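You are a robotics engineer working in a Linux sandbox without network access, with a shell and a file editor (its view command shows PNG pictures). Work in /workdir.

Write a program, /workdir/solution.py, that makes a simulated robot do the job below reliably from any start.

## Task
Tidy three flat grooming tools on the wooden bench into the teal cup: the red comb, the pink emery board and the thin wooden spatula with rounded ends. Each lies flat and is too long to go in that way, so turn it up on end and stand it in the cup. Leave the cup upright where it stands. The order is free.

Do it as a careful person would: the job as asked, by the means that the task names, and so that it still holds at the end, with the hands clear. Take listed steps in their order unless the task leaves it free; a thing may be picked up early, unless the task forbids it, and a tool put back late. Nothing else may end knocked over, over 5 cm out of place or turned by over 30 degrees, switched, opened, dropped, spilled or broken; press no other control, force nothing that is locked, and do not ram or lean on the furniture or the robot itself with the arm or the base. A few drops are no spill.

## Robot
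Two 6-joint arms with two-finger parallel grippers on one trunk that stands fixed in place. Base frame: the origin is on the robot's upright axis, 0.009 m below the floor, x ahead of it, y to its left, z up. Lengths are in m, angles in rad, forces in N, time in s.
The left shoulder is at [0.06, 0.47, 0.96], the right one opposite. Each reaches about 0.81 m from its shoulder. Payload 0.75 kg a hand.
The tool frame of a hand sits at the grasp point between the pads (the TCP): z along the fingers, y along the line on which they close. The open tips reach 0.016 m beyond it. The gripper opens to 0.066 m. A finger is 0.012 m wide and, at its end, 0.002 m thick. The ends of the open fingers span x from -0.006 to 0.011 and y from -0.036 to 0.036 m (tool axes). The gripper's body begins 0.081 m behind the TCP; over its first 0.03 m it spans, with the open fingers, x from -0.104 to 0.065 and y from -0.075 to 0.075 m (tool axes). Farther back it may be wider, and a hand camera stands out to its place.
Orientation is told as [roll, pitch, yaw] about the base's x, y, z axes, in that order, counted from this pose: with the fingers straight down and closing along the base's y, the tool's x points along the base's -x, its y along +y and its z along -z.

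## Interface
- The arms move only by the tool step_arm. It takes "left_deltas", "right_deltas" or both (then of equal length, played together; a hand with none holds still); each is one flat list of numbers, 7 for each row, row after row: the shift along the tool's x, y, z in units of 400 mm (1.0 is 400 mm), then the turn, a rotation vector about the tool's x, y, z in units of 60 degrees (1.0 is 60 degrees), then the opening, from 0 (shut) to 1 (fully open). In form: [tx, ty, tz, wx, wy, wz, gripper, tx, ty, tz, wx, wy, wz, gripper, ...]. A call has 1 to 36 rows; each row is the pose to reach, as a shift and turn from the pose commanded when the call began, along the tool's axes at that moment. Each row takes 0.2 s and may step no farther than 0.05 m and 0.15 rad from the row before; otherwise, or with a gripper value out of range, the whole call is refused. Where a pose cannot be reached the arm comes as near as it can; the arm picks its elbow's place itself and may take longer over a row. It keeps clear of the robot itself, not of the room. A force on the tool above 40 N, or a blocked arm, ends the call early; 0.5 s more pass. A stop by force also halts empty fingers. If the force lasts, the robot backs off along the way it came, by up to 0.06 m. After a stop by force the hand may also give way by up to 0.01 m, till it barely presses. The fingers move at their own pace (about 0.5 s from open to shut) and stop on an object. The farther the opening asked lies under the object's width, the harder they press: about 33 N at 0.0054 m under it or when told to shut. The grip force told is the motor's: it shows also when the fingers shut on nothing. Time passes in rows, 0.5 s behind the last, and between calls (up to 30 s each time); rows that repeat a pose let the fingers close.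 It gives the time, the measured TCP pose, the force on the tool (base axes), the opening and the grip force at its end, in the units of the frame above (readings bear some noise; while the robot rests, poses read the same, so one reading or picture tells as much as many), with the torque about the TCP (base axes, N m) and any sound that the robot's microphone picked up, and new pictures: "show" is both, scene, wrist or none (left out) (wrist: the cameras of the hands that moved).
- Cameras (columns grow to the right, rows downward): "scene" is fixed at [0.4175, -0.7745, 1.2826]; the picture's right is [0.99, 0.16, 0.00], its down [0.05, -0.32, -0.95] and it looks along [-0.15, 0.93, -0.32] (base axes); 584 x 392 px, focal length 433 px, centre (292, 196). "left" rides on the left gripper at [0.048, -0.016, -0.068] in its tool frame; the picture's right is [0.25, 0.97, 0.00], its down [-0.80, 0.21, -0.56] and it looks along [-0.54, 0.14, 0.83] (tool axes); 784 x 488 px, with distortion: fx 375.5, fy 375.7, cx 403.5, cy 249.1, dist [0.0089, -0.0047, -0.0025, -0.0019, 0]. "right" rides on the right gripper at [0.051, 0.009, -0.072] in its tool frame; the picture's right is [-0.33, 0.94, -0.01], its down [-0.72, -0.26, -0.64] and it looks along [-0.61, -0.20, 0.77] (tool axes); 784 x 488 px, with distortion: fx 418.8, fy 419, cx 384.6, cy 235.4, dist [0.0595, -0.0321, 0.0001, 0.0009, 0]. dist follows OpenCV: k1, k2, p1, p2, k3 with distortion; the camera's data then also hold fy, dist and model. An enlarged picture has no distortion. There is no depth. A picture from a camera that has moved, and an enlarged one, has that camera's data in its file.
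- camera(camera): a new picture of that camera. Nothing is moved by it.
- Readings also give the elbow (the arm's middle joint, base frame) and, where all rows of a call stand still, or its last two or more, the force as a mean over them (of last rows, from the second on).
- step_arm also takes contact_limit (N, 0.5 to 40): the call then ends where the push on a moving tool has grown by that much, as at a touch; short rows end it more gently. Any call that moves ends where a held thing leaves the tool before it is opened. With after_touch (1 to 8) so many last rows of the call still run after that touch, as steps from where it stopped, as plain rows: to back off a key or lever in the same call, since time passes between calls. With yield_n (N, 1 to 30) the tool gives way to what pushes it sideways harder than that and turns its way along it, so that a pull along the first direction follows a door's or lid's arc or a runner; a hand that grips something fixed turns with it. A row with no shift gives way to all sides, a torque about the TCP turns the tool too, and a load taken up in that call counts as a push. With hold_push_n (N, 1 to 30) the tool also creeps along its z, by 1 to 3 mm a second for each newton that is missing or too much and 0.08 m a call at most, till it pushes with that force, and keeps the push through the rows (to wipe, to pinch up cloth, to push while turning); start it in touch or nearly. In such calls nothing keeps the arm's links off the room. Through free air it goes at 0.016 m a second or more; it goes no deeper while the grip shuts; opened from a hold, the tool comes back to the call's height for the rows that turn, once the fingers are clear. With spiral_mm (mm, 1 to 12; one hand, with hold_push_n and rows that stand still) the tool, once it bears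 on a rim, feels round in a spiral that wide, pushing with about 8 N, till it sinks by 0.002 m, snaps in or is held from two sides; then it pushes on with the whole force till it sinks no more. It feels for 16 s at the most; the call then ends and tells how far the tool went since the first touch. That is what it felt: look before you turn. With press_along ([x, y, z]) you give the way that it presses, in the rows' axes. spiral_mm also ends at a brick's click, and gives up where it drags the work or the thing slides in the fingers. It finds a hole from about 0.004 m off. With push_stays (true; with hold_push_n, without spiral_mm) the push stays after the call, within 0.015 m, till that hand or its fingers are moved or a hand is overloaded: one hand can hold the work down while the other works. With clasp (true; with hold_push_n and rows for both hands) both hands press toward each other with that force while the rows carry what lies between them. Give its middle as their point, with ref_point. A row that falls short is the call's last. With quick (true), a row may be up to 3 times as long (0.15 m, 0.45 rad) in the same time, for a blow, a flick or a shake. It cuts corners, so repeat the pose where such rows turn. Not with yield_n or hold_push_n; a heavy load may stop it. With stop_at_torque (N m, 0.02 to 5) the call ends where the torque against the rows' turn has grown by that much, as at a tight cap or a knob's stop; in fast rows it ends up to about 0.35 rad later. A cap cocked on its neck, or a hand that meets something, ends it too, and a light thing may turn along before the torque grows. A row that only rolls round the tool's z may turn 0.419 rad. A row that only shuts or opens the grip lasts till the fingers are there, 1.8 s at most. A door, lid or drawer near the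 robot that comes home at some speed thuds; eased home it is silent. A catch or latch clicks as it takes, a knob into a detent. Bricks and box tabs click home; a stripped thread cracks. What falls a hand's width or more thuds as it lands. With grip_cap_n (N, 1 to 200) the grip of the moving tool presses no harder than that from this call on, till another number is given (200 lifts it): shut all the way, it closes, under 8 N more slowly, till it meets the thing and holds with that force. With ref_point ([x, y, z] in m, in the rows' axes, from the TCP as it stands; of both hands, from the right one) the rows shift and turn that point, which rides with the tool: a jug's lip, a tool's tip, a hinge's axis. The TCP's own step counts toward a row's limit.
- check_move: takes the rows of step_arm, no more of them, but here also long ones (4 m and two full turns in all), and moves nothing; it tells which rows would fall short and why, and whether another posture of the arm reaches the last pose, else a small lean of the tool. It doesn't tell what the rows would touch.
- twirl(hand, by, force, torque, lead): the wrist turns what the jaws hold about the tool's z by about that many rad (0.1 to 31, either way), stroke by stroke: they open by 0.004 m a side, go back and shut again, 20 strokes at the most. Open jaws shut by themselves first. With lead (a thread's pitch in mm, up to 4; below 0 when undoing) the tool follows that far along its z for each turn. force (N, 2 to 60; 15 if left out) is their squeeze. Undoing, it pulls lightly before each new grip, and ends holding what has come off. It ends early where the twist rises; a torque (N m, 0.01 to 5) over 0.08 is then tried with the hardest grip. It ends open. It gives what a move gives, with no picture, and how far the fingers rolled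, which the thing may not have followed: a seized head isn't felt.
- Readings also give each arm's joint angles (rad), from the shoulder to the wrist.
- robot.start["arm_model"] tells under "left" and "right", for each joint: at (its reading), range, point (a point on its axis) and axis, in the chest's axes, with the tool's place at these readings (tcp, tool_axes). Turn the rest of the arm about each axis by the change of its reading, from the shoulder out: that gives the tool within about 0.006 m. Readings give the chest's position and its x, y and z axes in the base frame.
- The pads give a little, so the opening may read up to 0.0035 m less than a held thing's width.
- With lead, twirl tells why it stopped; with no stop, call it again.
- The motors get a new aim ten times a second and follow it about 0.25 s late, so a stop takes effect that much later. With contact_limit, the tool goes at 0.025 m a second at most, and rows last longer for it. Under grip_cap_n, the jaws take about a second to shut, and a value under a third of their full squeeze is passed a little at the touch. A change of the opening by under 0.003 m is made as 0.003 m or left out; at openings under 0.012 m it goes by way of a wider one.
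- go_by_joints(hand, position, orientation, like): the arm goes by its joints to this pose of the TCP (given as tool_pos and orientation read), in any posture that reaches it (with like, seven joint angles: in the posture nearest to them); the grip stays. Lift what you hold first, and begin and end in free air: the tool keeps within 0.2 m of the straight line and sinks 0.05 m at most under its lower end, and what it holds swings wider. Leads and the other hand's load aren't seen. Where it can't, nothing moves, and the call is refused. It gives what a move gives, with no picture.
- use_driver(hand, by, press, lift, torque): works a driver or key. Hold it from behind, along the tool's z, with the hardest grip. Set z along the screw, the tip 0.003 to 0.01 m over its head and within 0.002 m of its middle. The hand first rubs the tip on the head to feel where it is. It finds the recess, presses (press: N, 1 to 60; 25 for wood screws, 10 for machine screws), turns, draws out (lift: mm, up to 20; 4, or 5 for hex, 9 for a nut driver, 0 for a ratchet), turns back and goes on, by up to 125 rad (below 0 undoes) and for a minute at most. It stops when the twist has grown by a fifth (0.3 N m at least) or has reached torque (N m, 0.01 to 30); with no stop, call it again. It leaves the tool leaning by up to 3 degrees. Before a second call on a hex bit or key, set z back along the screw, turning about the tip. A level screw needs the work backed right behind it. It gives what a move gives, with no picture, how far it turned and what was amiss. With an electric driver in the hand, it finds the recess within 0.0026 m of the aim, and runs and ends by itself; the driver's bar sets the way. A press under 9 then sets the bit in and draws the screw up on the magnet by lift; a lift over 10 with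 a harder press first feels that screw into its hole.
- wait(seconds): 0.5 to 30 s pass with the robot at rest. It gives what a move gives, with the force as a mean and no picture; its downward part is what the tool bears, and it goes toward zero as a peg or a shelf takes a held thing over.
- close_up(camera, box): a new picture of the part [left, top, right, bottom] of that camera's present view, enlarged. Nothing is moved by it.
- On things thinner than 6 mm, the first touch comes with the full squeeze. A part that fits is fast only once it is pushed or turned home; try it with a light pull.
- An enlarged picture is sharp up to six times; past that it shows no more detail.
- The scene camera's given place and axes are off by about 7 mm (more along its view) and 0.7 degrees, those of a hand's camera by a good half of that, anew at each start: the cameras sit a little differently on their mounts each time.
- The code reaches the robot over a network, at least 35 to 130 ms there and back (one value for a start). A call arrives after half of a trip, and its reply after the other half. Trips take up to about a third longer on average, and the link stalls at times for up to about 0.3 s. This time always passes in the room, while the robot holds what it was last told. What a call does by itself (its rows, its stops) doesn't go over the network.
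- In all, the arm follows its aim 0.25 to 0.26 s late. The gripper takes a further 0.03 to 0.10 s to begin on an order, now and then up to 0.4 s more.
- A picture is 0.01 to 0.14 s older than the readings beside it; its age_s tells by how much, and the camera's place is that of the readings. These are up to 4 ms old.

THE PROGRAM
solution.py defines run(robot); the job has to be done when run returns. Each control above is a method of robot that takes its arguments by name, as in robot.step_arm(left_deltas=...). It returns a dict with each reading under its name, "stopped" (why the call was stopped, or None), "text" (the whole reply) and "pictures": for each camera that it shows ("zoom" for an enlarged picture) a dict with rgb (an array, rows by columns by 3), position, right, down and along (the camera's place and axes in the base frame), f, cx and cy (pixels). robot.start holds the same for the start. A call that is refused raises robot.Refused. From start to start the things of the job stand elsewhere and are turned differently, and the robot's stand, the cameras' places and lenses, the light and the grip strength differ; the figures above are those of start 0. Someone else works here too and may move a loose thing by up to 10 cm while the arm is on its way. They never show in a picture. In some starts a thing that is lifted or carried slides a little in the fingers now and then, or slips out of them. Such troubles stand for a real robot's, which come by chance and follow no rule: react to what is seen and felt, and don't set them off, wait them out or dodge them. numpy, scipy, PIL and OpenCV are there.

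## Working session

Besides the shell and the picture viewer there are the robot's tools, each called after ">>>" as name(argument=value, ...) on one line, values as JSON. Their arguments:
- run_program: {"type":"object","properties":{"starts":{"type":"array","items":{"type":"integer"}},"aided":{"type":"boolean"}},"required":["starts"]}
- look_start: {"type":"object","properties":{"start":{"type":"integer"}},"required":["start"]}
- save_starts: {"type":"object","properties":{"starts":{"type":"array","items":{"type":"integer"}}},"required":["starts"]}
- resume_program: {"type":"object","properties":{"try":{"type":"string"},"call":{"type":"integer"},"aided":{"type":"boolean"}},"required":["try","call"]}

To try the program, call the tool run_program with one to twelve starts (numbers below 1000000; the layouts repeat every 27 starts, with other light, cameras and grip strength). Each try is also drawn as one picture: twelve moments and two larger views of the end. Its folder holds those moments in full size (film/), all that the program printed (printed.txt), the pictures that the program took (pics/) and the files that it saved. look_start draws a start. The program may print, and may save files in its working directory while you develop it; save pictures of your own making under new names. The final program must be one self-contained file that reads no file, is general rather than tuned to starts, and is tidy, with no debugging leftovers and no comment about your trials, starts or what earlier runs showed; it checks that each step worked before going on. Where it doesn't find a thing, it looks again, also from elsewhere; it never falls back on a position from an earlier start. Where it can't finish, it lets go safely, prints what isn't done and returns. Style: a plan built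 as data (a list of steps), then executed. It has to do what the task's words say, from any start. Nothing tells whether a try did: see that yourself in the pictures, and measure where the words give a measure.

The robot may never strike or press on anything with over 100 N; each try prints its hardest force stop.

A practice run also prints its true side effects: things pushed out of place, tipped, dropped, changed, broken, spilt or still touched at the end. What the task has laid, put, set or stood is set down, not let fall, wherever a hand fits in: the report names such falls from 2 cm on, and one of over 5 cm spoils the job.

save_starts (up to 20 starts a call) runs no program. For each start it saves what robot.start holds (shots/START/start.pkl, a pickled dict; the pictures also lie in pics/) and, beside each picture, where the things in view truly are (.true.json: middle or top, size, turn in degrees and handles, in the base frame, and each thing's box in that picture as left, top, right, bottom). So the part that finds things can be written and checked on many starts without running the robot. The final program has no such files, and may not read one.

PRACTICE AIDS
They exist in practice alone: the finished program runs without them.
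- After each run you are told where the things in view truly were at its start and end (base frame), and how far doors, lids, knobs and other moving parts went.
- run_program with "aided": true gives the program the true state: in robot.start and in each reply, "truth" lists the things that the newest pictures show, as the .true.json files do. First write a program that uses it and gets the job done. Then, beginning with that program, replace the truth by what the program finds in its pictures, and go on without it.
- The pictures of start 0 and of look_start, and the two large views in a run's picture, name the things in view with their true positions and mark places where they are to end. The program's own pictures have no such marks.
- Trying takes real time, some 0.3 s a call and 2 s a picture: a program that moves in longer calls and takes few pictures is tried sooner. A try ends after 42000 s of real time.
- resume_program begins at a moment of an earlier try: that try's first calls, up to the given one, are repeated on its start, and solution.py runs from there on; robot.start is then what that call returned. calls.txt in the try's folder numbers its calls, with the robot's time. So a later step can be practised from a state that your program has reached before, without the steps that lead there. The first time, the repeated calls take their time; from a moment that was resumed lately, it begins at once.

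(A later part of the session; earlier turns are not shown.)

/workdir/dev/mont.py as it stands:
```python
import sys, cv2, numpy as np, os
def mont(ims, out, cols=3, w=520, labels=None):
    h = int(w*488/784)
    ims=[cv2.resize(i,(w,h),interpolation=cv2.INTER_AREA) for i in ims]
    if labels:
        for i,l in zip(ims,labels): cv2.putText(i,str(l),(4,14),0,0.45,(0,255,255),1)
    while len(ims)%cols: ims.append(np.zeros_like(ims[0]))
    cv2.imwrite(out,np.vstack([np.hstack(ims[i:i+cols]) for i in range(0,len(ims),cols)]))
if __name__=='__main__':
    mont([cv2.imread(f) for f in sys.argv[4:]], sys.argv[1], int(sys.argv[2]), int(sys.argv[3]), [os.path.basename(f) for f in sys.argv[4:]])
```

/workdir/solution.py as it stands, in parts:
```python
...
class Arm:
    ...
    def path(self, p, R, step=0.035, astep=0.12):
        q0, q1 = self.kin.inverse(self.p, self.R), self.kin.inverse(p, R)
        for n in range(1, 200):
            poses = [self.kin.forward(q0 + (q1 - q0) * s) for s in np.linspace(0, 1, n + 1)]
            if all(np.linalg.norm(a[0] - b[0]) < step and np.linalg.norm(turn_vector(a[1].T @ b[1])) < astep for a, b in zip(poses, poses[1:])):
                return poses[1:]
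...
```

```bash
mkdir -p /workdir/src; cd /workdir; cat > src/a_head.py <<'EOF'
"""Stand the comb, the emery board and the wooden spatula in the teal cup.

Each tool is pinched by its edges near one end with the fingers leaning, turned
until it hangs down, and lowered to the cup's floor while the free hand watches.
It is left leaning on a part of the rim of its own, so the middle stays free.
One Kalman filter, fed with outlines from the hand cameras, holds the places of
the things, the bench's height and the errors of the arms' readings.
"""
import itertools
from dataclasses import dataclass

import cv2
import numpy as np
from scipy.spatial.transform import Rotation

UP = np.array([0.0, 0.0, 1.0])
DEGREE = np.pi / 180
SIDES = {"left": 1, "right": -1}

FINGERS_DOWN = np.diag([-1.0, 1.0, -1.0])
FULL_GAP = 0.066
FINGER_CORNER = np.array([0.006, 0.0, 0.016])

BENCH_HEIGHT, BENCH_SPREAD = 0.86, 0.015
WORK_AREA = (0.14, 0.74), (-0.50, 0.50)


@dataclass(frozen=True)
class Shape:
    """Nominal size of a thing; tint weighs log R, G, B so that it stands out from the bench by about 1."""
    name: str
    length: float
    width: float
    height: float
    corner: float
    tint: tuple


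COMB = Shape("comb", 0.160, 0.033, 0.005, 0.002, (1.6, -1.6, 0.0))
EMERY_BOARD = Shape("emery board", 0.150, 0.018, 0.005, 0.008, (4.6, -6.9, 2.3))
SPATULA = Shape("spatula", 0.150, 0.018, 0.004, 0.008, (8.0, 0.0, -8.0))
CUP = Shape("cup", 0.068, 0.068, 0.100, 0.034, (-2.0, 2.0, 0.0))
CUP_WALL, CUP_FLOOR, CUP_FOOT = 0.003, 0.006, 0.030
TOOLS = (COMB, EMERY_BOARD, SPATULA)


class Setback(Exception):
    """A step did not work out."""


# ---------------------------------------------------------------- geometry

def unit(vectors):
    vectors = np.asarray(vectors, float)
    return vectors / np.maximum(np.linalg.norm(vectors, axis=-1, keepdims=True), 1e-12)


def turn(vector):
    return cv2.Rodrigues(np.asarray(vector, float))[0]


def turn_vector(matrix):
    return Rotation.from_matrix(matrix).as_rotvec()


def heading(angle):
    return np.array([np.cos(angle), np.sin(angle), 0.0])


def bearing(vector):
    return np.arctan2(vector[1], vector[0])


def wrapped(angle):
    return (angle + np.pi) % (2 * np.pi) - np.pi


def angle_about(axis, first, second):
    return np.arctan2(axis @ np.cross(first, second), first @ second - (first @ axis) * (second @ axis))


class Pose:
    """A rigid frame: its origin and its axes as columns."""

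    def __init__(self, place=(0.0, 0.0, 0.0), axes=np.eye(3)):
        self.place, self.axes = np.asarray(place, float), np.asarray(axes, float)

    @staticmethod
    def from_vector(vector):
        return Pose(vector[:3], turn(vector[3:6]))

    def __matmul__(self, other):
        return Pose(self.apply(other.place), self.axes @ other.axes)

    def apply(self, points):
        return np.asarray(points) @ self.axes.T + self.place

    def inverse(self):
        return Pose(-self.place @ self.axes, self.axes.T)

    def shifted(self, by):
        return Pose(self.place + by, self.axes)

    def gap_to(self, other):
        """Distance and angle between two poses."""
        cosine = (np.trace(self.axes.T @ other.axes) - 1) / 2
        return np.linalg.norm(other.place - self.place), np.arccos(np.clip(cosine, -1, 1))


def leaning(yaw, lean):
    """Hand axes with the fingers tipped from straight down toward the bearing yaw."""
    return turn(yaw * UP) @ turn([0, -lean, 0]) @ FINGERS_DOWN


def box_points(*spans, spacing=0.02):
    return np.array(list(itertools.product(
        *(np.linspace(low, high, int(abs(high - low) / spacing) + 2) for low, high in spans))))


def finger_points(gap, side):
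    """Corners of slices through one finger, in the hand's frame."""
    return np.array([(x, side * (gap / 2 + y), 0.016 - 0.081 * part)
                     for part in np.linspace(0, 1, 6)
                     for x in (-0.006 - 0.012 * part, 0.006 + 0.022 * part)
                     for y in (0.0, 0.003 + 0.037 * part)])


HAND_BODY = np.vstack([
    box_points((-0.025, 0.030), (-0.075, 0.075), (-0.105, -0.081), spacing=0.03),
    box_points((0.035, 0.065), (-0.035, 0.035), (-0.100, -0.062), spacing=0.04),
    box_points((-0.104, -0.040), (-0.025, 0.025), (-0.140, -0.088), spacing=0.03),
    box_points((-0.035, 0.035), (-0.040, 0.040), (-0.230, -0.120), spacing=0.045)])

EOF
cat > src/b_arm.py <<'EOF'

# ---------------------------------------------------------------- arms

class Kinematics:
    """Forward and inverse kinematics of one arm, elbow up and wrist bent forward."""

    def __init__(self, model, chest):
        self.at = np.array(model["at"])
        self.range = np.array(model["range"])
        self.points = np.array(model["point"]) + chest
        self.axes = unit(model["axis"])
        self.home = Pose(np.array(model["tcp"]) + chest, turn(turn_vector(np.transpose(model["tool_axes"]))))
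        self.shoulder = self.points[1]

    def link(self, joints, count):
        """How the link behind the first count joints has moved from the model's posture."""
        moved = Pose()
        for point, axis, angle in zip(self.points[:count], self.axes, joints - self.at):
            step = turn(axis * angle)
            moved = moved @ Pose(point - step @ point, step)
        return moved

    def forward(self, joints):
        return self.link(joints, 7) @ self.home

    def forearm(self, joints):
        return self.link(joints, 4).apply(np.linspace(self.points[3], self.points[5], 10))

    def inverse(self, pose):
        """Joint angles for a pose, or None beyond the arm's length."""
        elbow, wrist, fingers = self.points[3], self.points[5], self.home.axes[:, 2]
        upper, fore = elbow - self.shoulder, wrist - elbow
        whole = pose @ self.home.inverse()
        goal = whole.apply(wrist) - self.shoulder
        bend = (goal @ goal - upper @ upper - fore @ fore) / (2 * np.linalg.norm(upper) * np.linalg.norm(fore))
        if abs(bend) >= 1:
            return None
        axes, by = self.axes, np.zeros(7)
        by[0] = angle_about(axes[0], upper + fore, goal)
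        by[3] = np.arccos(bend) - angle_about(axes[3], upper, fore)
        by[1] = angle_about(axes[1], upper + turn(axes[3] * by[3]) @ fore, turn(-axes[0] * by[0]) @ goal)
        rest = (turn(axes[0] * by[0]) @ turn(axes[1] * (by[1] + by[3]))).T @ whole.axes
        by[5] = np.arccos(np.clip(unit(fore) @ rest @ fingers, -1, 1)) - angle_about(axes[5], fore, fingers)
        by[4] = angle_about(axes[4], turn(axes[5] * by[5]) @ fingers, rest @ fingers)
        rest = (turn(axes[4] * by[4]) @ turn(axes[5] * by[5])).T @ rest
        by[6] = angle_about(axes[6], self.home.axes[:, 0], rest @ self.home.axes[:, 0])
        return wrapped(self.at + by)

    def strain(self, joints):
        """0 for an easy posture, more near a joint's end or a straight elbow or wrist, infinite past them."""
        if joints is None:
            return np.inf
        to_ends = np.delete(np.minimum(joints - self.range[:, 0], self.range[:, 1] - joints), 2).min()
        room = np.array([(to_ends - 0.03) / 0.25, (joints[3] - 0.30) / 0.55, (joints[5] - 0.20) / 0.45])
        return np.inf if room.min() < 0 else float((np.maximum(1 - room, 0) ** 2).sum())


class Arm:
    """One arm, driven along joint paths with its sag and friction made up for."""

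    def __init__(self, robot, side):
        self.robot, self.side = robot, side
        self.kinematics = Kinematics(robot.start["arm_model"][side], robot.start["chest position"])
        self.opening = FULL_GAP
        self.read(robot.start)
        self.aim, self.aim_known = self.joints, False

    def read(self, reply):
        axes = Rotation.from_euler("xyz", reply[f"{self.side}_orientation"]).as_matrix() @ FINGERS_DOWN
        self.pose = Pose(reply[f"{self.side}_tool_pos"], axes)
        self.joints = np.array(reply[f"{self.side}_joint angles"])
        self.force = np.array(reply[f"{self.side}_force"])
        self.gap = reply[f"{self.side}_finger_gap"]

    @staticmethod
    def lag(joints):
        """Middle and half width of the band by which each joint trails its aim."""
        load = 0.019 + 0.015 * np.sin(joints[1])
        return (np.array([0, -load, 0, -0.007, 0.006 * np.sin(joints[4]), 0, 0]),
                np.array([0.0025, 0.007 + 0.5 * load, 1e-9, 0.006, 0.003, 0.004, 0.003]))

    def anchor(self):
        """In free air, make the commanded pose known by commanding it outright."""
        if self.aim_known:
            return
        aim = self.joints + self.lag(self.joints)[0]
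        pose = self.kinematics.forward(aim)
        orientation = Rotation.from_matrix(pose.axes @ FINGERS_DOWN).as_euler("xyz")
        try:
            reply = self.robot.go_by_joints(hand=self.side, position=pose.place.tolist(),
                                            orientation=orientation.tolist(), like=aim.tolist())
        except self.robot.Refused:
            return
        self.read(reply)
        self.aim, self.aim_known = aim, not reply["stopped"]

    def command(self, aims):
        """Send joint aims as rows; a call that ends early is a Setback."""
        forward, rows = self.kinematics.forward, []
        for last, aim in zip([self.aim, *aims], aims):
            distance, angle = forward(last).gap_to(forward(aim))
            rows += list(np.linspace(last, aim, int(max(distance / 0.045, angle / 0.135)) + 2)[1:])
        for part in np.array_split(rows, -(-len(rows) // 21)):
            back, deltas = forward(self.aim).inverse(), []
            for aim in part:
                step = back @ forward(aim)
                deltas += [*step.place / 0.4, *turn_vector(step.axes) / (60 * DEGREE), self.opening / FULL_GAP]
            try:
                reply = self.robot.step_arm(**{f"{self.side}_deltas": [float(value) for value in deltas]})
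            except self.robot.Refused as refusal:
                raise Setback(f"a move was refused: {refusal}") from refusal
            self.read(reply)
            self.aim = part[-1]
            if reply["stopped"]:
                self.aim, self.aim_known = self.joints, False
                raise Setback(f"the {self.side} arm stopped: {reply['stopped']}")

    def follow(self, path):
        """Go through joint postures, leading each joint by its lag in the way it moves."""
        middle, half = self.lag(self.joints)
        slack, aims = np.clip((self.aim - self.joints - middle) / half, -3, 3), []
        for last, joints in zip([self.joints, *path], path):
            step = joints - last
            beyond = np.maximum(slack * np.sign(step) - 1, 0) * np.exp(-abs(step) / 0.05)
            slack = np.where(step > 0, np.minimum(slack + step / 0.0015, 1 + beyond),
                             np.maximum(slack + step / 0.0015, -1 - beyond))
            middle, half = self.lag(joints)
            aims.append(joints + middle + half * slack)
        self.command(aims + aims[-1:])

    def solve(self, pose):
        joints = self.kinematics.inverse(pose)
        if np.isinf(self.kinematics.strain(joints)):
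            raise Setback(f"a pose is out of the {self.side} arm's reach")
        return joints

    def glide(self, goal, step=0.015):
        """Move the hand along a straight line."""
        distance, angle = self.pose.gap_to(goal)
        spin = turn_vector(goal.axes @ self.pose.axes.T)
        parts = np.linspace(0, 1, int(max(distance, angle * 0.2) / step) + 2)[1:]
        self.follow([self.solve(Pose(self.pose.place + part * (goal.place - self.pose.place),
                                     turn(part * spin) @ self.pose.axes)) for part in parts])

    def settle(self, goal, step=0.015):
        """Glide to a pose and correct what is left."""
        for _ in range(3):
            distance, angle = self.pose.gap_to(goal)
            if distance < 0.002 and angle < 0.7 * DEGREE:
                break
            self.glide(goal, step)

    def push(self, by):
        """Shift the aim alone, whether or not the hand can follow."""
        self.command([self.aim + self.solve(self.pose.shifted(by)) - self.solve(self.pose)] * 2)

    def feel_down(self, limit):
        """Lower the hand in small steps until something bears it; False if nothing does within limit."""
        heights = [self.pose.place[2]]
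        while heights[0] - heights[-1] < limit and len(heights) < 8 + limit / 0.002:
            self.push(-0.002 * UP)
            heights.append(self.pose.place[2])
            middle, half = self.lag(self.joints)
            pressing = (self.aim - self.joints - middle - half)[1] > 0.004
            if pressing and len(heights) > 2 and heights[-3] - heights[-1] < 0.001:
                return True
        return False

    def grip(self, opening):
        self.opening = min(opening, FULL_GAP)
        self.command([self.aim] * 4)

EOF
cat > dev/rec.py <<'EOF'

import pickle
np.set_printoptions(precision=4, suppress=True, linewidth=200)
TRUE = {'comb': 'wide comb', 'emery board': 'emery board', 'spatula': 'wooden spatula', 'cup': 'rinse cup'}
class Rec:
    def __init__(self, robot):
        self._r = robot; self.start = robot.start; self.Refused = robot.Refused
        self.log = [('start', {}, dict(robot.start))]
        self.truth = {t['name']: t for t in robot.start.get('truth', [])}
    def __getattr__(self, name):
        f = getattr(self._r, name)
        def g(**kw):
            r = f(**kw); self.log.append((name, kw, dict(r)))
            if r['pictures']: self.truth.update({t['name']: t for t in r.get('truth', [])})
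            return r
        return g
    def save(self):
        pickle.dump(self.log, open('log.pkl', 'wb'))
EOF
cat > dev/e3.py <<'EOF'

def run(robot):
    robot = Rec(robot)
    out = open('dbg.txt', 'w')
    try:
        main(robot, lambda *a: print(len(robot.log) - 1, *a, file=out, flush=True))
    finally:
        robot.save()

def swing(a, goal):
    q = a.solve(goal)
    fine = [a.kinematics.forward(x) for x in np.linspace(a.joints, q, 12)]
    n = int(11 * max(max(d / 0.03, t / 0.11) for d, t in (x.gap_to(y) for x, y in zip(fine, fine[1:])))) + 2
    a.follow(list(np.linspace(a.joints, q, n)[1:]))

def main(robot, P):
    arms = {s: Arm(robot, s) for s in SIDES}
    look = lambda c: robot.camera(camera=c)
    def err(a, g): return ((a.pose.place - g.place) * 1000).round(1), (turn_vector(a.pose.axes @ g.axes.T) / DEGREE).round(1), a.force
    T = lambda s: robot.truth[TRUE[s.name]]
    z0 = T(CUP)['foot_top_z'][0]
    cup = lambda: np.array([*T(CUP)['centre'][:2], z0])
    def watch(a):
        yaw = bearing(cup() - a.kinematics.shoulder) + SIDES[a.side] * 0.1
        swing(a, Pose(cup() - 0.22 * heading(yaw) + 0.31 * UP, leaning(yaw, 22 * DEGREE)))
    for s, a in arms.items():
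        a.anchor(); swing(a, Pose([0.24, 0.3 * SIDES[s], 1.2], leaning(-0.5 * SIDES[s], 0))); look(s)
    for s, a in arms.items():
        k = SIDES[s]
        for g in (Pose([0.42, 0.2 * k, 1.17], leaning(-1.57 * k, -15 * DEGREE)), Pose([0.36, 0.15 * k, 1.2], leaning(np.pi, -45 * DEGREE)), Pose([0.38, 0.0 * k, 1.2], leaning(np.pi, -45 * DEGREE))):
            swing(a, g); P('swing', *err(a, g)); look(s)
        watch(a); look(s)
    for shape, side, az, sign in ((COMB, 'left', -100, 1), (EMERY_BOARD, 'right', 105, 1), (SPATULA, 'right', 5, 1)):
        a = arms[side]; other = 'left' if side == 'right' else 'right'
        look('scene')
        def grasp(yaw, lean):
            g = np.array([*T(shape)['centre'][:2], z0]) - heading(yaw) * (shape.length / 2 - 0.018)
            A = leaning(yaw, lean * DEGREE)
            return Pose(g - A @ FINGER_CORNER, A)
        y0 = T(shape)['yaw'] * DEGREE + (0 if shape is COMB else np.pi / 2)
        K = a.kinematics
        yaw, lean = min(itertools.product((y0, y0 + np.pi), (20, 25, 30, 35)), key=lambda c: K.strain(K.inverse(grasp(*c))) + K.strain(K.inverse(grasp(*c).shifted(0.17 * UP))) + abs(c[1] - 28) * 0.01)
        g = grasp(yaw, lean); P(shape.name, yaw, lean)
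        a.opening = shape.width + 0.024
        swing(a, g.shifted(0.17 * UP)); look(side)
        a.settle(g.shifted(0.05 * UP), 0.025); look(side); g = grasp(yaw, lean)
        a.glide(g.shifted(0.015 * UP)); P('glide', *err(a, g.shifted(0.015 * UP)))
        a.settle(g.shifted(0.015 * UP)); P('settle', *err(a, g.shifted(0.015 * UP))); look(side)
        P('feel', a.feel_down(0.03), *err(a, g)); look(side); look(other)
        a.grip(0); look(side); P('gap', a.gap, T(shape))
        a.glide(a.pose.shifted(0.04 * UP), 0.01); look(side); P('gap', a.gap, T(shape))
        a.glide(a.pose.shifted(0.13 * UP), 0.025)
        tool = Pose(g.apply(FINGER_CORNER) + heading(yaw) * (shape.length - 0.018) + shape.height / 2 * UP, turn(yaw * UP))
        hand_in_tool = tool.inverse() @ g
        az *= DEGREE
        def hang(r, h, tilt):
            return Pose(cup() + r * heading(az) + h * UP, turn(az * UP) @ turn([0, np.pi / 2 + tilt * DEGREE, 0]) @ turn([np.pi, 0, 0])) @ hand_in_tool
        swing(a, hang(-0.08, 0.19, 0)); look(side); look(other)
        a.settle(hang(0, 0.19, 0)); look(side); look(other)
        a.settle(hang(0, 0.125, 0)); look(side); look(other); P('rim', *err(a, hang(0, 0.125, 0)), T(shape), T(CUP)['centre'])
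        off = np.array([*(cup() - T(shape)['centre'])[:2], 0])
        a.settle(hang(0, 0.112, 7 * sign).shifted(off)); look(other); P('rim2', T(shape))
        e = hang(0.010 * sign, 0.018, 7 * sign).shifted(off)
        a.glide(e, 0.008); look(other); P('in', *err(a, e), T(shape))
        P('feel', a.feel_down(0.025), *err(a, e)); look(other); look(side); P(T(shape), T(CUP))
        a.grip(shape.width + 0.01); look(other); P('open', T(shape), T(CUP))
        a.glide(a.pose.shifted(-0.05 * a.pose.axes[:, 2]))
        a.glide(a.pose.shifted(0.07 * UP - 0.03 * heading(az)), 0.025)
        a.opening = FULL_GAP
        watch(a); look(other); look(side); P('end', T(shape), T(CUP))
EOF
cat src/a_head.py src/b_arm.py dev/rec.py dev/e3.py > solution.py
```

```text
(no output)
```

>>> run_program(starts=[2], aided=true)

```text
start 2: the program crashed; ended at 6 s after 6 calls; force stops 0; side effects: none; picture: runs/004_start2/film.png
truly, at the start (base frame, m): wide comb middle [0.447, 0.202, 0.853], turned 161.0 degrees; rinse cup middle [0.353, 0.063, 0.901], turned -14.0 degrees; emery board middle [0.45, -0.116, 0.853], turned -67.0 degrees; wooden spatula middle [0.354, -0.26, 0.852], turned -6.0 degrees; nail swatch stick middle [0.544, 0.071, 0.857], turned -70.0 degrees; gel brush middle [0.558, -0.084, 0.856], turned -104.0 degrees; vitamin tablet middle [0.551, -0.204, 0.858], turned -101.0 degrees; vitamin tablet middle [0.548, -0.24, 0.858], turned -97.0 degrees; pill dish middle [0.557, -0.222, 0.857], turned -96.0 degrees; hair roller middle [0.622, 0.208, 0.879], turned -96.0 degrees
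truly, at the end (base frame, m): wide comb middle [0.447, 0.202, 0.853], turned 161.0 degrees; rinse cup middle [0.353, 0.063, 0.901], turned -14.0 degrees; emery board middle [0.45, -0.116, 0.853], turned -67.0 degrees; wooden spatula middle [0.354, -0.26, 0.852], turned -6.0 degrees; hand wash pump middle [0.531, -0.552, 0.999], slid to -0.0 (shut 0.0, open 0.013)
truly, parts that move: hand wash pump slides from 0 (shut) to 13 (open) mm: -0 at the start, -0 to -0 on the way, -0 at the end
Traceback (most recent call last):
  File "solution.py", line 329, in run
    main(robot, lambda *a: print(len(robot.log) - 1, *a, file=out, flush=True))
    ~~~~^^^^^^^^^^^^^^^^^^^^^^^^^^^^^^^^^^^^^^^^^^^^^^^^^^^^^^^^^^^^^^^^^^^^^^^
  File "solution.py", line 354, in main
    swing(a, g); P('swing', *err(a, g)); look(s)
    ~~~~~^^^^^^
  File "solution.py", line 334, in swing
    q = a.solve(goal)
  File "solution.py", line 267, in solve
    raise Setback(f"a pose is out of the {self.side} arm's reach")
<run_path>.Setback: a pose is out of the left arm's reach
```

```bash
cd /workdir; cat src/a_head.py src/b_arm.py > dev/lib.py; python3 -c "
import sys; sys.path.insert(0,'dev')
from lib import *
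import pickle
np.set_printoptions(precision=2,suppress=True)
s=pickle.load(open('shots/0/start.pkl','rb'))
K=Kinematics(s['arm_model']['left'],s['chest position']); k=1
for g in (Pose([0.42, 0.2 * k, 1.17], leaning(-1.57 * k, -15 * DEGREE)),Pose([0.42, 0.2 * k, 1.17], leaning(1.0 * k, -25 * DEGREE)), Pose([0.36, 0.15 * k, 1.2], leaning(np.pi, -45 * DEGREE)), Pose([0.38, 0.0 * k, 1.2], leaning(np.pi, -45 * DEGREE)),Pose([0.38, 0.05 * k, 1.17], leaning(np.pi, -45 * DEGREE))):
    q=K.inverse(g); print(q,K.strain(q))
"; sed -i 's/leaning(-1.57 \* k, -15 \* DEGREE)/leaning(1.0 * k, -25 * DEGREE)/; s/\[0.38, 0.0 \* k, 1.2\]/[0.38, 0.05 * k, 1.17]/' dev/e3.py; cat src/a_head.py src/b_arm.py dev/rec.py dev/e3.py > solution.py
```

```text
None inf
[0.46 0.5  0.   0.53 0.51 2.11 1.72] 0.9061840558893907
[ 1.11  0.03  0.    1.26 -0.69  1.47 -2.1 ] 0.0
None inf
[ 1.17  0.41  0.    0.83 -0.71  1.54 -2.09] 0.0016132619781597842
```

>>> run_program(starts=[2], aided=true)

```text
start 2: the program crashed; ended at 146 s after 128 calls; force stops 0; side effects: none; picture: runs/005_start2/film.png
truly, at the start (base frame, m): wide comb middle [0.447, 0.202, 0.853], turned 161.0 degrees; rinse cup middle [0.353, 0.063, 0.901], turned -14.0 degrees; emery board middle [0.45, -0.116, 0.853], turned -67.0 degrees; wooden spatula middle [0.354, -0.26, 0.852], turned -6.0 degrees; nail swatch stick middle [0.544, 0.071, 0.857], turned -70.0 degrees; gel brush middle [0.558, -0.084, 0.856], turned -104.0 degrees; vitamin tablet middle [0.551, -0.204, 0.858], turned -101.0 degrees; vitamin tablet middle [0.548, -0.24, 0.858], turned -97.0 degrees; pill dish middle [0.557, -0.222, 0.857], turned -96.0 degrees; hair roller middle [0.622, 0.208, 0.879], turned -96.0 degrees
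truly, at the end (base frame, m): wide comb middle [0.352, 0.039, 0.934], turned -93.0 degrees; rinse cup middle [0.354, 0.061, 0.901], turned -14.0 degrees; emery board middle [0.445, -0.1, 0.853], turned -70.0 degrees; wooden spatula middle [0.354, -0.26, 0.852], turned -6.0 degrees; nail swatch stick middle [0.544, 0.071, 0.857], turned -70.0 degrees; gel brush middle [0.558, -0.084, 0.856], turned -104.0 degrees; hair roller middle [0.622, 0.208, 0.879], turned -96.0 degrees; hair roller middle [0.647, 0.16, 0.879], turned -96.0 degrees; nail swatch stick middle [0.65, 0.049, 0.857], turned -96.0 degrees; nail gel pot middle [0.645, -0.051, 0.859], turned -96.0 degrees; vitamin tablet middle [0.551, -0.204, 0.858], turned -101.0 degrees; vitamin tablet middle [0.575, -0.207, 0.858], turned -90.0 degrees; pill dish middle [0.557, -0.222, 0.857], turned -96.0 degrees; vitamin tablet middle [0.548, -0.24, 0.858], turned -97.0 degrees; morning monday lid middle [0.638, -0.189, 0.875], turned to -0.0 degrees (shut 0.0, open 120.0); vitamin tablet middle [0.572, -0.243, 0.858], turned -90.0 degrees
truly, parts that move: hand wash pump slides from 0 (shut) to 13 (open) mm: -0 at the start, -0 to -0 on the way, -0 at the end; retainer case lid turns from 0 (shut) to 115 (open) degrees: -0 at the start, -0 to -0 on the way, -0 at the end; morning tuesday lid turns from 0 (shut) to 120 (open) degrees: -0 at the start, -0 to -0 on the way, -0 at the end; morning monday lid turns from 0 (shut) to 120 (open) degrees: -0 at the start, -0 to -0 on the way, -0 at the end; morning wednesday lid turns from 0 (shut) to 120 (open) degrees: -0 at the start, -0 to -0 on the way, -0 at the end; morning thursday lid turns from 0 (shut) to 120 (open) degrees: -0 at the start, -0 to -0 on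 the way, -0 at the end; roller heater switch turns from 0 (shut) to 20 (open) degrees: 0 at the start, 0 to 0 on the way, 0 at the end; toiletries cupboard door turns from 0 (shut) to 95 (open) degrees: 0 at the start, 0 to 0 on the way, 0 at the end
Traceback (most recent call last):
  File "solution.py", line 329, in run
    main(robot, lambda *a: print(len(robot.log) - 1, *a, file=out, flush=True))
    ~~~~^^^^^^^^^^^^^^^^^^^^^^^^^^^^^^^^^^^^^^^^^^^^^^^^^^^^^^^^^^^^^^^^^^^^^^^
  File "solution.py", line 385, in main
    a.settle(hang(0, 0.112, 7 * sign).shifted(off)); look(other); P('rim2', T(shape))
    ~~~~~~~~^^^^^^^^^^^^^^^^^^^^^^^^^^^^^^^^^^^^^^^
  File "solution.py", line 284, in settle
    self.glide(goal, step)
    ~~~~~~~~~~^^^^^^^^^^^^
  File "solution.py", line 275, in glide
    self.follow([self.solve(Pose(self.pose.place + part * (goal.place - self.pose.place),
                 ~~~~~~~~~~^^^^^^^^^^^^^^^^^^^^^^^^^^^^^^^^^^^^^^^^^^^^^^^^^^^^^^^^^^^^^^
  File "solution.py", line 267, in solve
    raise Setback(f"a pose is out of the {self.side} arm's reach")
<run_path>.Setback: a pose is out of the right arm's reach
```

```bash
cd /workdir; sed "s/'size': [^]]*\], //g; s/'name': //g" runs/005_start2/dbg.txt; cat > dev/lm.py <<'EOF'
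import sys,pickle,numpy as np
from mont import mont
log=pickle.load(open(sys.argv[1]+'/log.pkl','rb'))
if len(sys.argv)==2: print([(i,list(r['pictures'])[0][0]) for i,(n,k,r) in enumerate(log) if r['pictures']])
else:
    ix=list(map(int,sys.argv[4:]))
    mont([np.array(list(log[i][2]['pictures'].values())[0]['rgb'])[:,:,::-1].copy() for i in ix],'/workdir/pics/a.png',int(sys.argv[2]),int(sys.argv[3]),ix)
EOF
python3 dev/lm.py runs/005_start2
```

```text
7 swing [-1.2  0.6  1.4] [-0.1 -0.   0.2] [ 4.2 -2.3  6.5]
11 swing [-0.3  0.9  3. ] [-0.6 -0.1  0.2] [  8.2 -15.9  11.6]
13 swing [ 0.4 -0.2  0.7] [ 0.1  0.2 -0.1] [ -8.9  20.9 -14. ]
18 swing [-0.2 -1.4 -0.6] [-0.3  0.1  0.2] [-21.9 -10.9 -16.6]
22 swing [-0.3 -0.6  1.7] [ 0.5  0.1 -0.3] [ 7.4 16.  10.8]
24 swing [-1.  -1.5  0.8] [-0.3 -0.1  0.1] [-10.1 -22.2 -13.5]
29 comb 5.951572749300664 20
34 glide [ 0.4 -0.4  1.5] [-0.2 -0.2  0.1] [ 3.1 -2.6  6.5]
34 settle [ 0.4 -0.4  1.5] [-0.2 -0.2  0.1] [ 3.1 -2.6  6.5]
43 feel True [ 0.8 -0.3  4. ] [-0.2 -0.3  0.2] [ 0.  -0.7 15. ]
47 gap 0.0321 {'wide comb', 'centre': [0.454, 0.212, 0.853], 'yaw': 163.0, 'tilt': 1, 'foot_top_z': [0.85, 0.856]}
49 gap 0.0321 {'wide comb', 'centre': [0.45, 0.208, 0.895], 'yaw': 162.0, 'tilt': 2, 'foot_top_z': [0.892, 0.898]}
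60 rim [0.3 0.2 0.8] [-0.  -0.2  0. ] [ 3.5 -0.6  6.2] {'wide comb', 'centre': [0.36, 0.068, 1.065], 'yaw': 53.0, 'tilt': 91, 'foot_top_z': [0.984, 1.145]} [0.353, 0.063, 0.901]
63 rim2 {'wide comb', 'centre': [0.35, 0.053, 1.05], 'yaw': -87.0, 'tilt': 84, 'foot_top_z': [0.969, 1.13]}
65 in [ 1.  -1.   2.2] [ 0.  -0.3  0. ] [ 3.7 -1.4  5.6] {'wide comb', 'centre': [0.352, 0.041, 0.957], 'yaw': -89.0, 'tilt': 84, 'foot_top_z': [0.877, 1.038]}
79 feel True [  0.8  -2.4 -21.3] [-0.9 -0.3 -0.1] [ 3.5 -2.1  8.3]
81 {'wide comb', 'centre': [0.353, 0.04, 0.935], 'yaw': -89.0, 'tilt': 84, 'foot_top_z': [0.855, 1.015]} {'rinse cup', 'centre': [0.354, 0.061, 0.901], 'yaw': -14.0, 'tilt': 0, 'foot_top_z': [0.85, 0.951]}
83 open {'wide comb', 'centre': [0.352, 0.039, 0.934], 'yaw': -93.0, 'tilt': 83, 'foot_top_z': [0.854, 1.014]} {'rinse cup', 'centre': [0.354, 0.061, 0.901], 'yaw': -14.0, 'tilt': 0, 'foot_top_z': [0.85, 0.951]}
89 end {'wide comb', 'centre': [0.352, 0.039, 0.934], 'yaw': -93.0, 'tilt': 83, 'foot_top_z': [0.854, 1.014]} {'rinse cup', 'centre': [0.354, 0.061, 0.901], 'yaw': -14.0, 'tilt': 0, 'foot_top_z': [0.85, 0.951]}
90 emery board 0.4014257279586957 25
96 glide [-0.7  1.8  0.6] [-0.2 -0.1  0.4] [ 1.6 -0.4  5.5]
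97 settle [-0.   1.   0.3] [-0.1  0.1  0.1] [ 6.7 10.  -1. ]
111 feel True [1.8 2.8 4.5] [ 1.5 -1.2 -0. ] [ 2.   2.3 10.6]
115 gap 0.0 {'emery board', 'centre': [0.445, -0.099, 0.853], 'yaw': -70.0, 'tilt': 0, 'foot_top_z': [0.85, 0.856]}
117 gap 0.0 {'emery board', 'centre': [0.445, -0.1, 0.853], 'yaw': -70.0, 'tilt': 0, 'foot_top_z': [0.85, 0.855]}
128 rim [-0.9 -1.3 -0.1] [-0.1 -0.1 -0.1] [10.2 10.5  5.4] {'emery board', 'centre': [0.445, -0.1, 0.853], 'yaw': -70.0, 'tilt': 0, 'foot_top_z': [0.85, 0.855]} [0.354, 0.061, 0.901]
[(0, 's'), (3, 'l'), (6, 'r'), (8, 'l'), (12, 'l'), (14, 'l'), (17, 'l'), (19, 'r'), (23, 'r'), (25, 'r'), (28, 'r'), (29, 's'), (31, 'l'), (33, 'l'), (35, 'l'), (44, 'l'), (45, 'r'), (47, 'l'), (49, 'l'), (53, 'l'), (54, 'r'), (56, 'l'), (57, 'r'), (59, 'l'), (60, 'r'), (63, 'r'), (65, 'r'), (80, 'r'), (81, 'l'), (83, 'r'), (88, 'r'), (89, 'l'), (90, 's'), (92, 'r'), (95, 'r'), (98, 'r'), (112, 'r'), (113, 'l'), (115, 'r'), (117, 'r'), (121, 'r'), (122, 'l'), (124, 'r'), (125, 'l'), (127, 'r'), (128, 'l')]
```

```bash
cd /workdir; python3 dev/lm.py runs/005_start2 3 500 44 98 112 115 54 60 59 80 89; python3 -c "
import pickle
log=pickle.load(open('runs/005_start2/log.pkl','rb'))
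for i in list(range(36,47)):
    r=log[i][2]
    if 'left_force' in r: print(i,r['left_tool_pos'],r['left_orientation'],r['left_force'],r['left_finger_gap'])
for i in list(range(97,115)):
    r=log[i][2]
    if 'left_force' in r: print(i,r['right_tool_pos'],r['right_orientation'],r['right_force'],r['right_finger_gap'])
"
```

```text
36 [0.3891, 0.2218, 0.8811] [-0.002, -0.353, -0.33] [3.2, -2.5, 5.6] 0.057
37 [0.3898, 0.2214, 0.8792] [-0.004, -0.353, -0.328] [3.1, -1.8, 6.7] 0.057
38 [0.3903, 0.221, 0.8772] [-0.002, -0.353, -0.328] [1.7, -1.5, 5.8] 0.057
39 [0.3894, 0.2217, 0.8744] [-0.002, -0.354, -0.328] [3.0, -2.0, 5.5] 0.057
40 [0.3892, 0.2221, 0.8729] [-0.002, -0.354, -0.328] [3.2, -2.3, 6.1] 0.057
41 [0.3892, 0.2219, 0.8712] [-0.002, -0.352, -0.326] [1.6, -0.8, 6.9] 0.057
42 [0.3892, 0.2218, 0.8711] [-0.002, -0.356, -0.328] [-0.1, -0.6, 10.1] 0.0573
43 [0.3893, 0.2218, 0.8711] [-0.002, -0.356, -0.328] [0.0, -0.7, 15.0] 0.0573
46 [0.3908, 0.2227, 0.8706] [0.002, -0.359, -0.337] [0.5, 0.0, 10.3] 0.0321
97 [0.3963, -0.1378, 0.8823] [0.0, -0.434, 0.403] [6.7, 10.0, -1.0] 0.042
99 [0.3966, -0.1375, 0.882] [0.004, -0.438, 0.4] [7.1, 10.1, 1.8] 0.042
100 [0.3971, -0.137, 0.882] [0.007, -0.442, 0.398] [6.8, 8.2, 1.7] 0.042
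101 [0.3962, -0.1381, 0.88] [0.007, -0.443, 0.398] [6.1, 8.4, 2.3] 0.042
102 [0.3962, -0.138, 0.8795] [0.009, -0.447, 0.397] [4.3, 6.7, 2.8] 0.042
103 [0.3966, -0.1375, 0.8798] [0.01, -0.449, 0.397] [1.3, 2.9, 4.3] 0.042
104 [0.3972, -0.1368, 0.88] [0.014, -0.454, 0.395] [2.6, 4.8, 6.4] 0.042
105 [0.3974, -0.1367, 0.8798] [0.016, -0.457, 0.394] [1.4, 2.9, 6.7] 0.042
106 [0.3977, -0.1364, 0.8786] [0.016, -0.457, 0.394] [2.4, 3.1, 7.5] 0.042
107 [0.3976, -0.1362, 0.8769] [0.014, -0.457, 0.394] [1.2, 3.8, 6.6] 0.042
108 [0.3975, -0.1368, 0.8742] [0.014, -0.457, 0.394] [1.8, 2.8, 6.3] 0.042
109 [0.3975, -0.1368, 0.8724] [0.014, -0.457, 0.394] [1.9, 3.9, 6.8] 0.042
110 [0.3978, -0.1364, 0.8714] [0.016, -0.463, 0.395] [3.2, 5.2, 9.7] 0.042
111 [0.3981, -0.136, 0.8715] [0.017, -0.466, 0.394] [2.0, 2.3, 10.6] 0.042
114 [0.3998, -0.1377, 0.8704] [0.019, -0.468, 0.389] [0.9, -1.4, 6.8] 0.0
```

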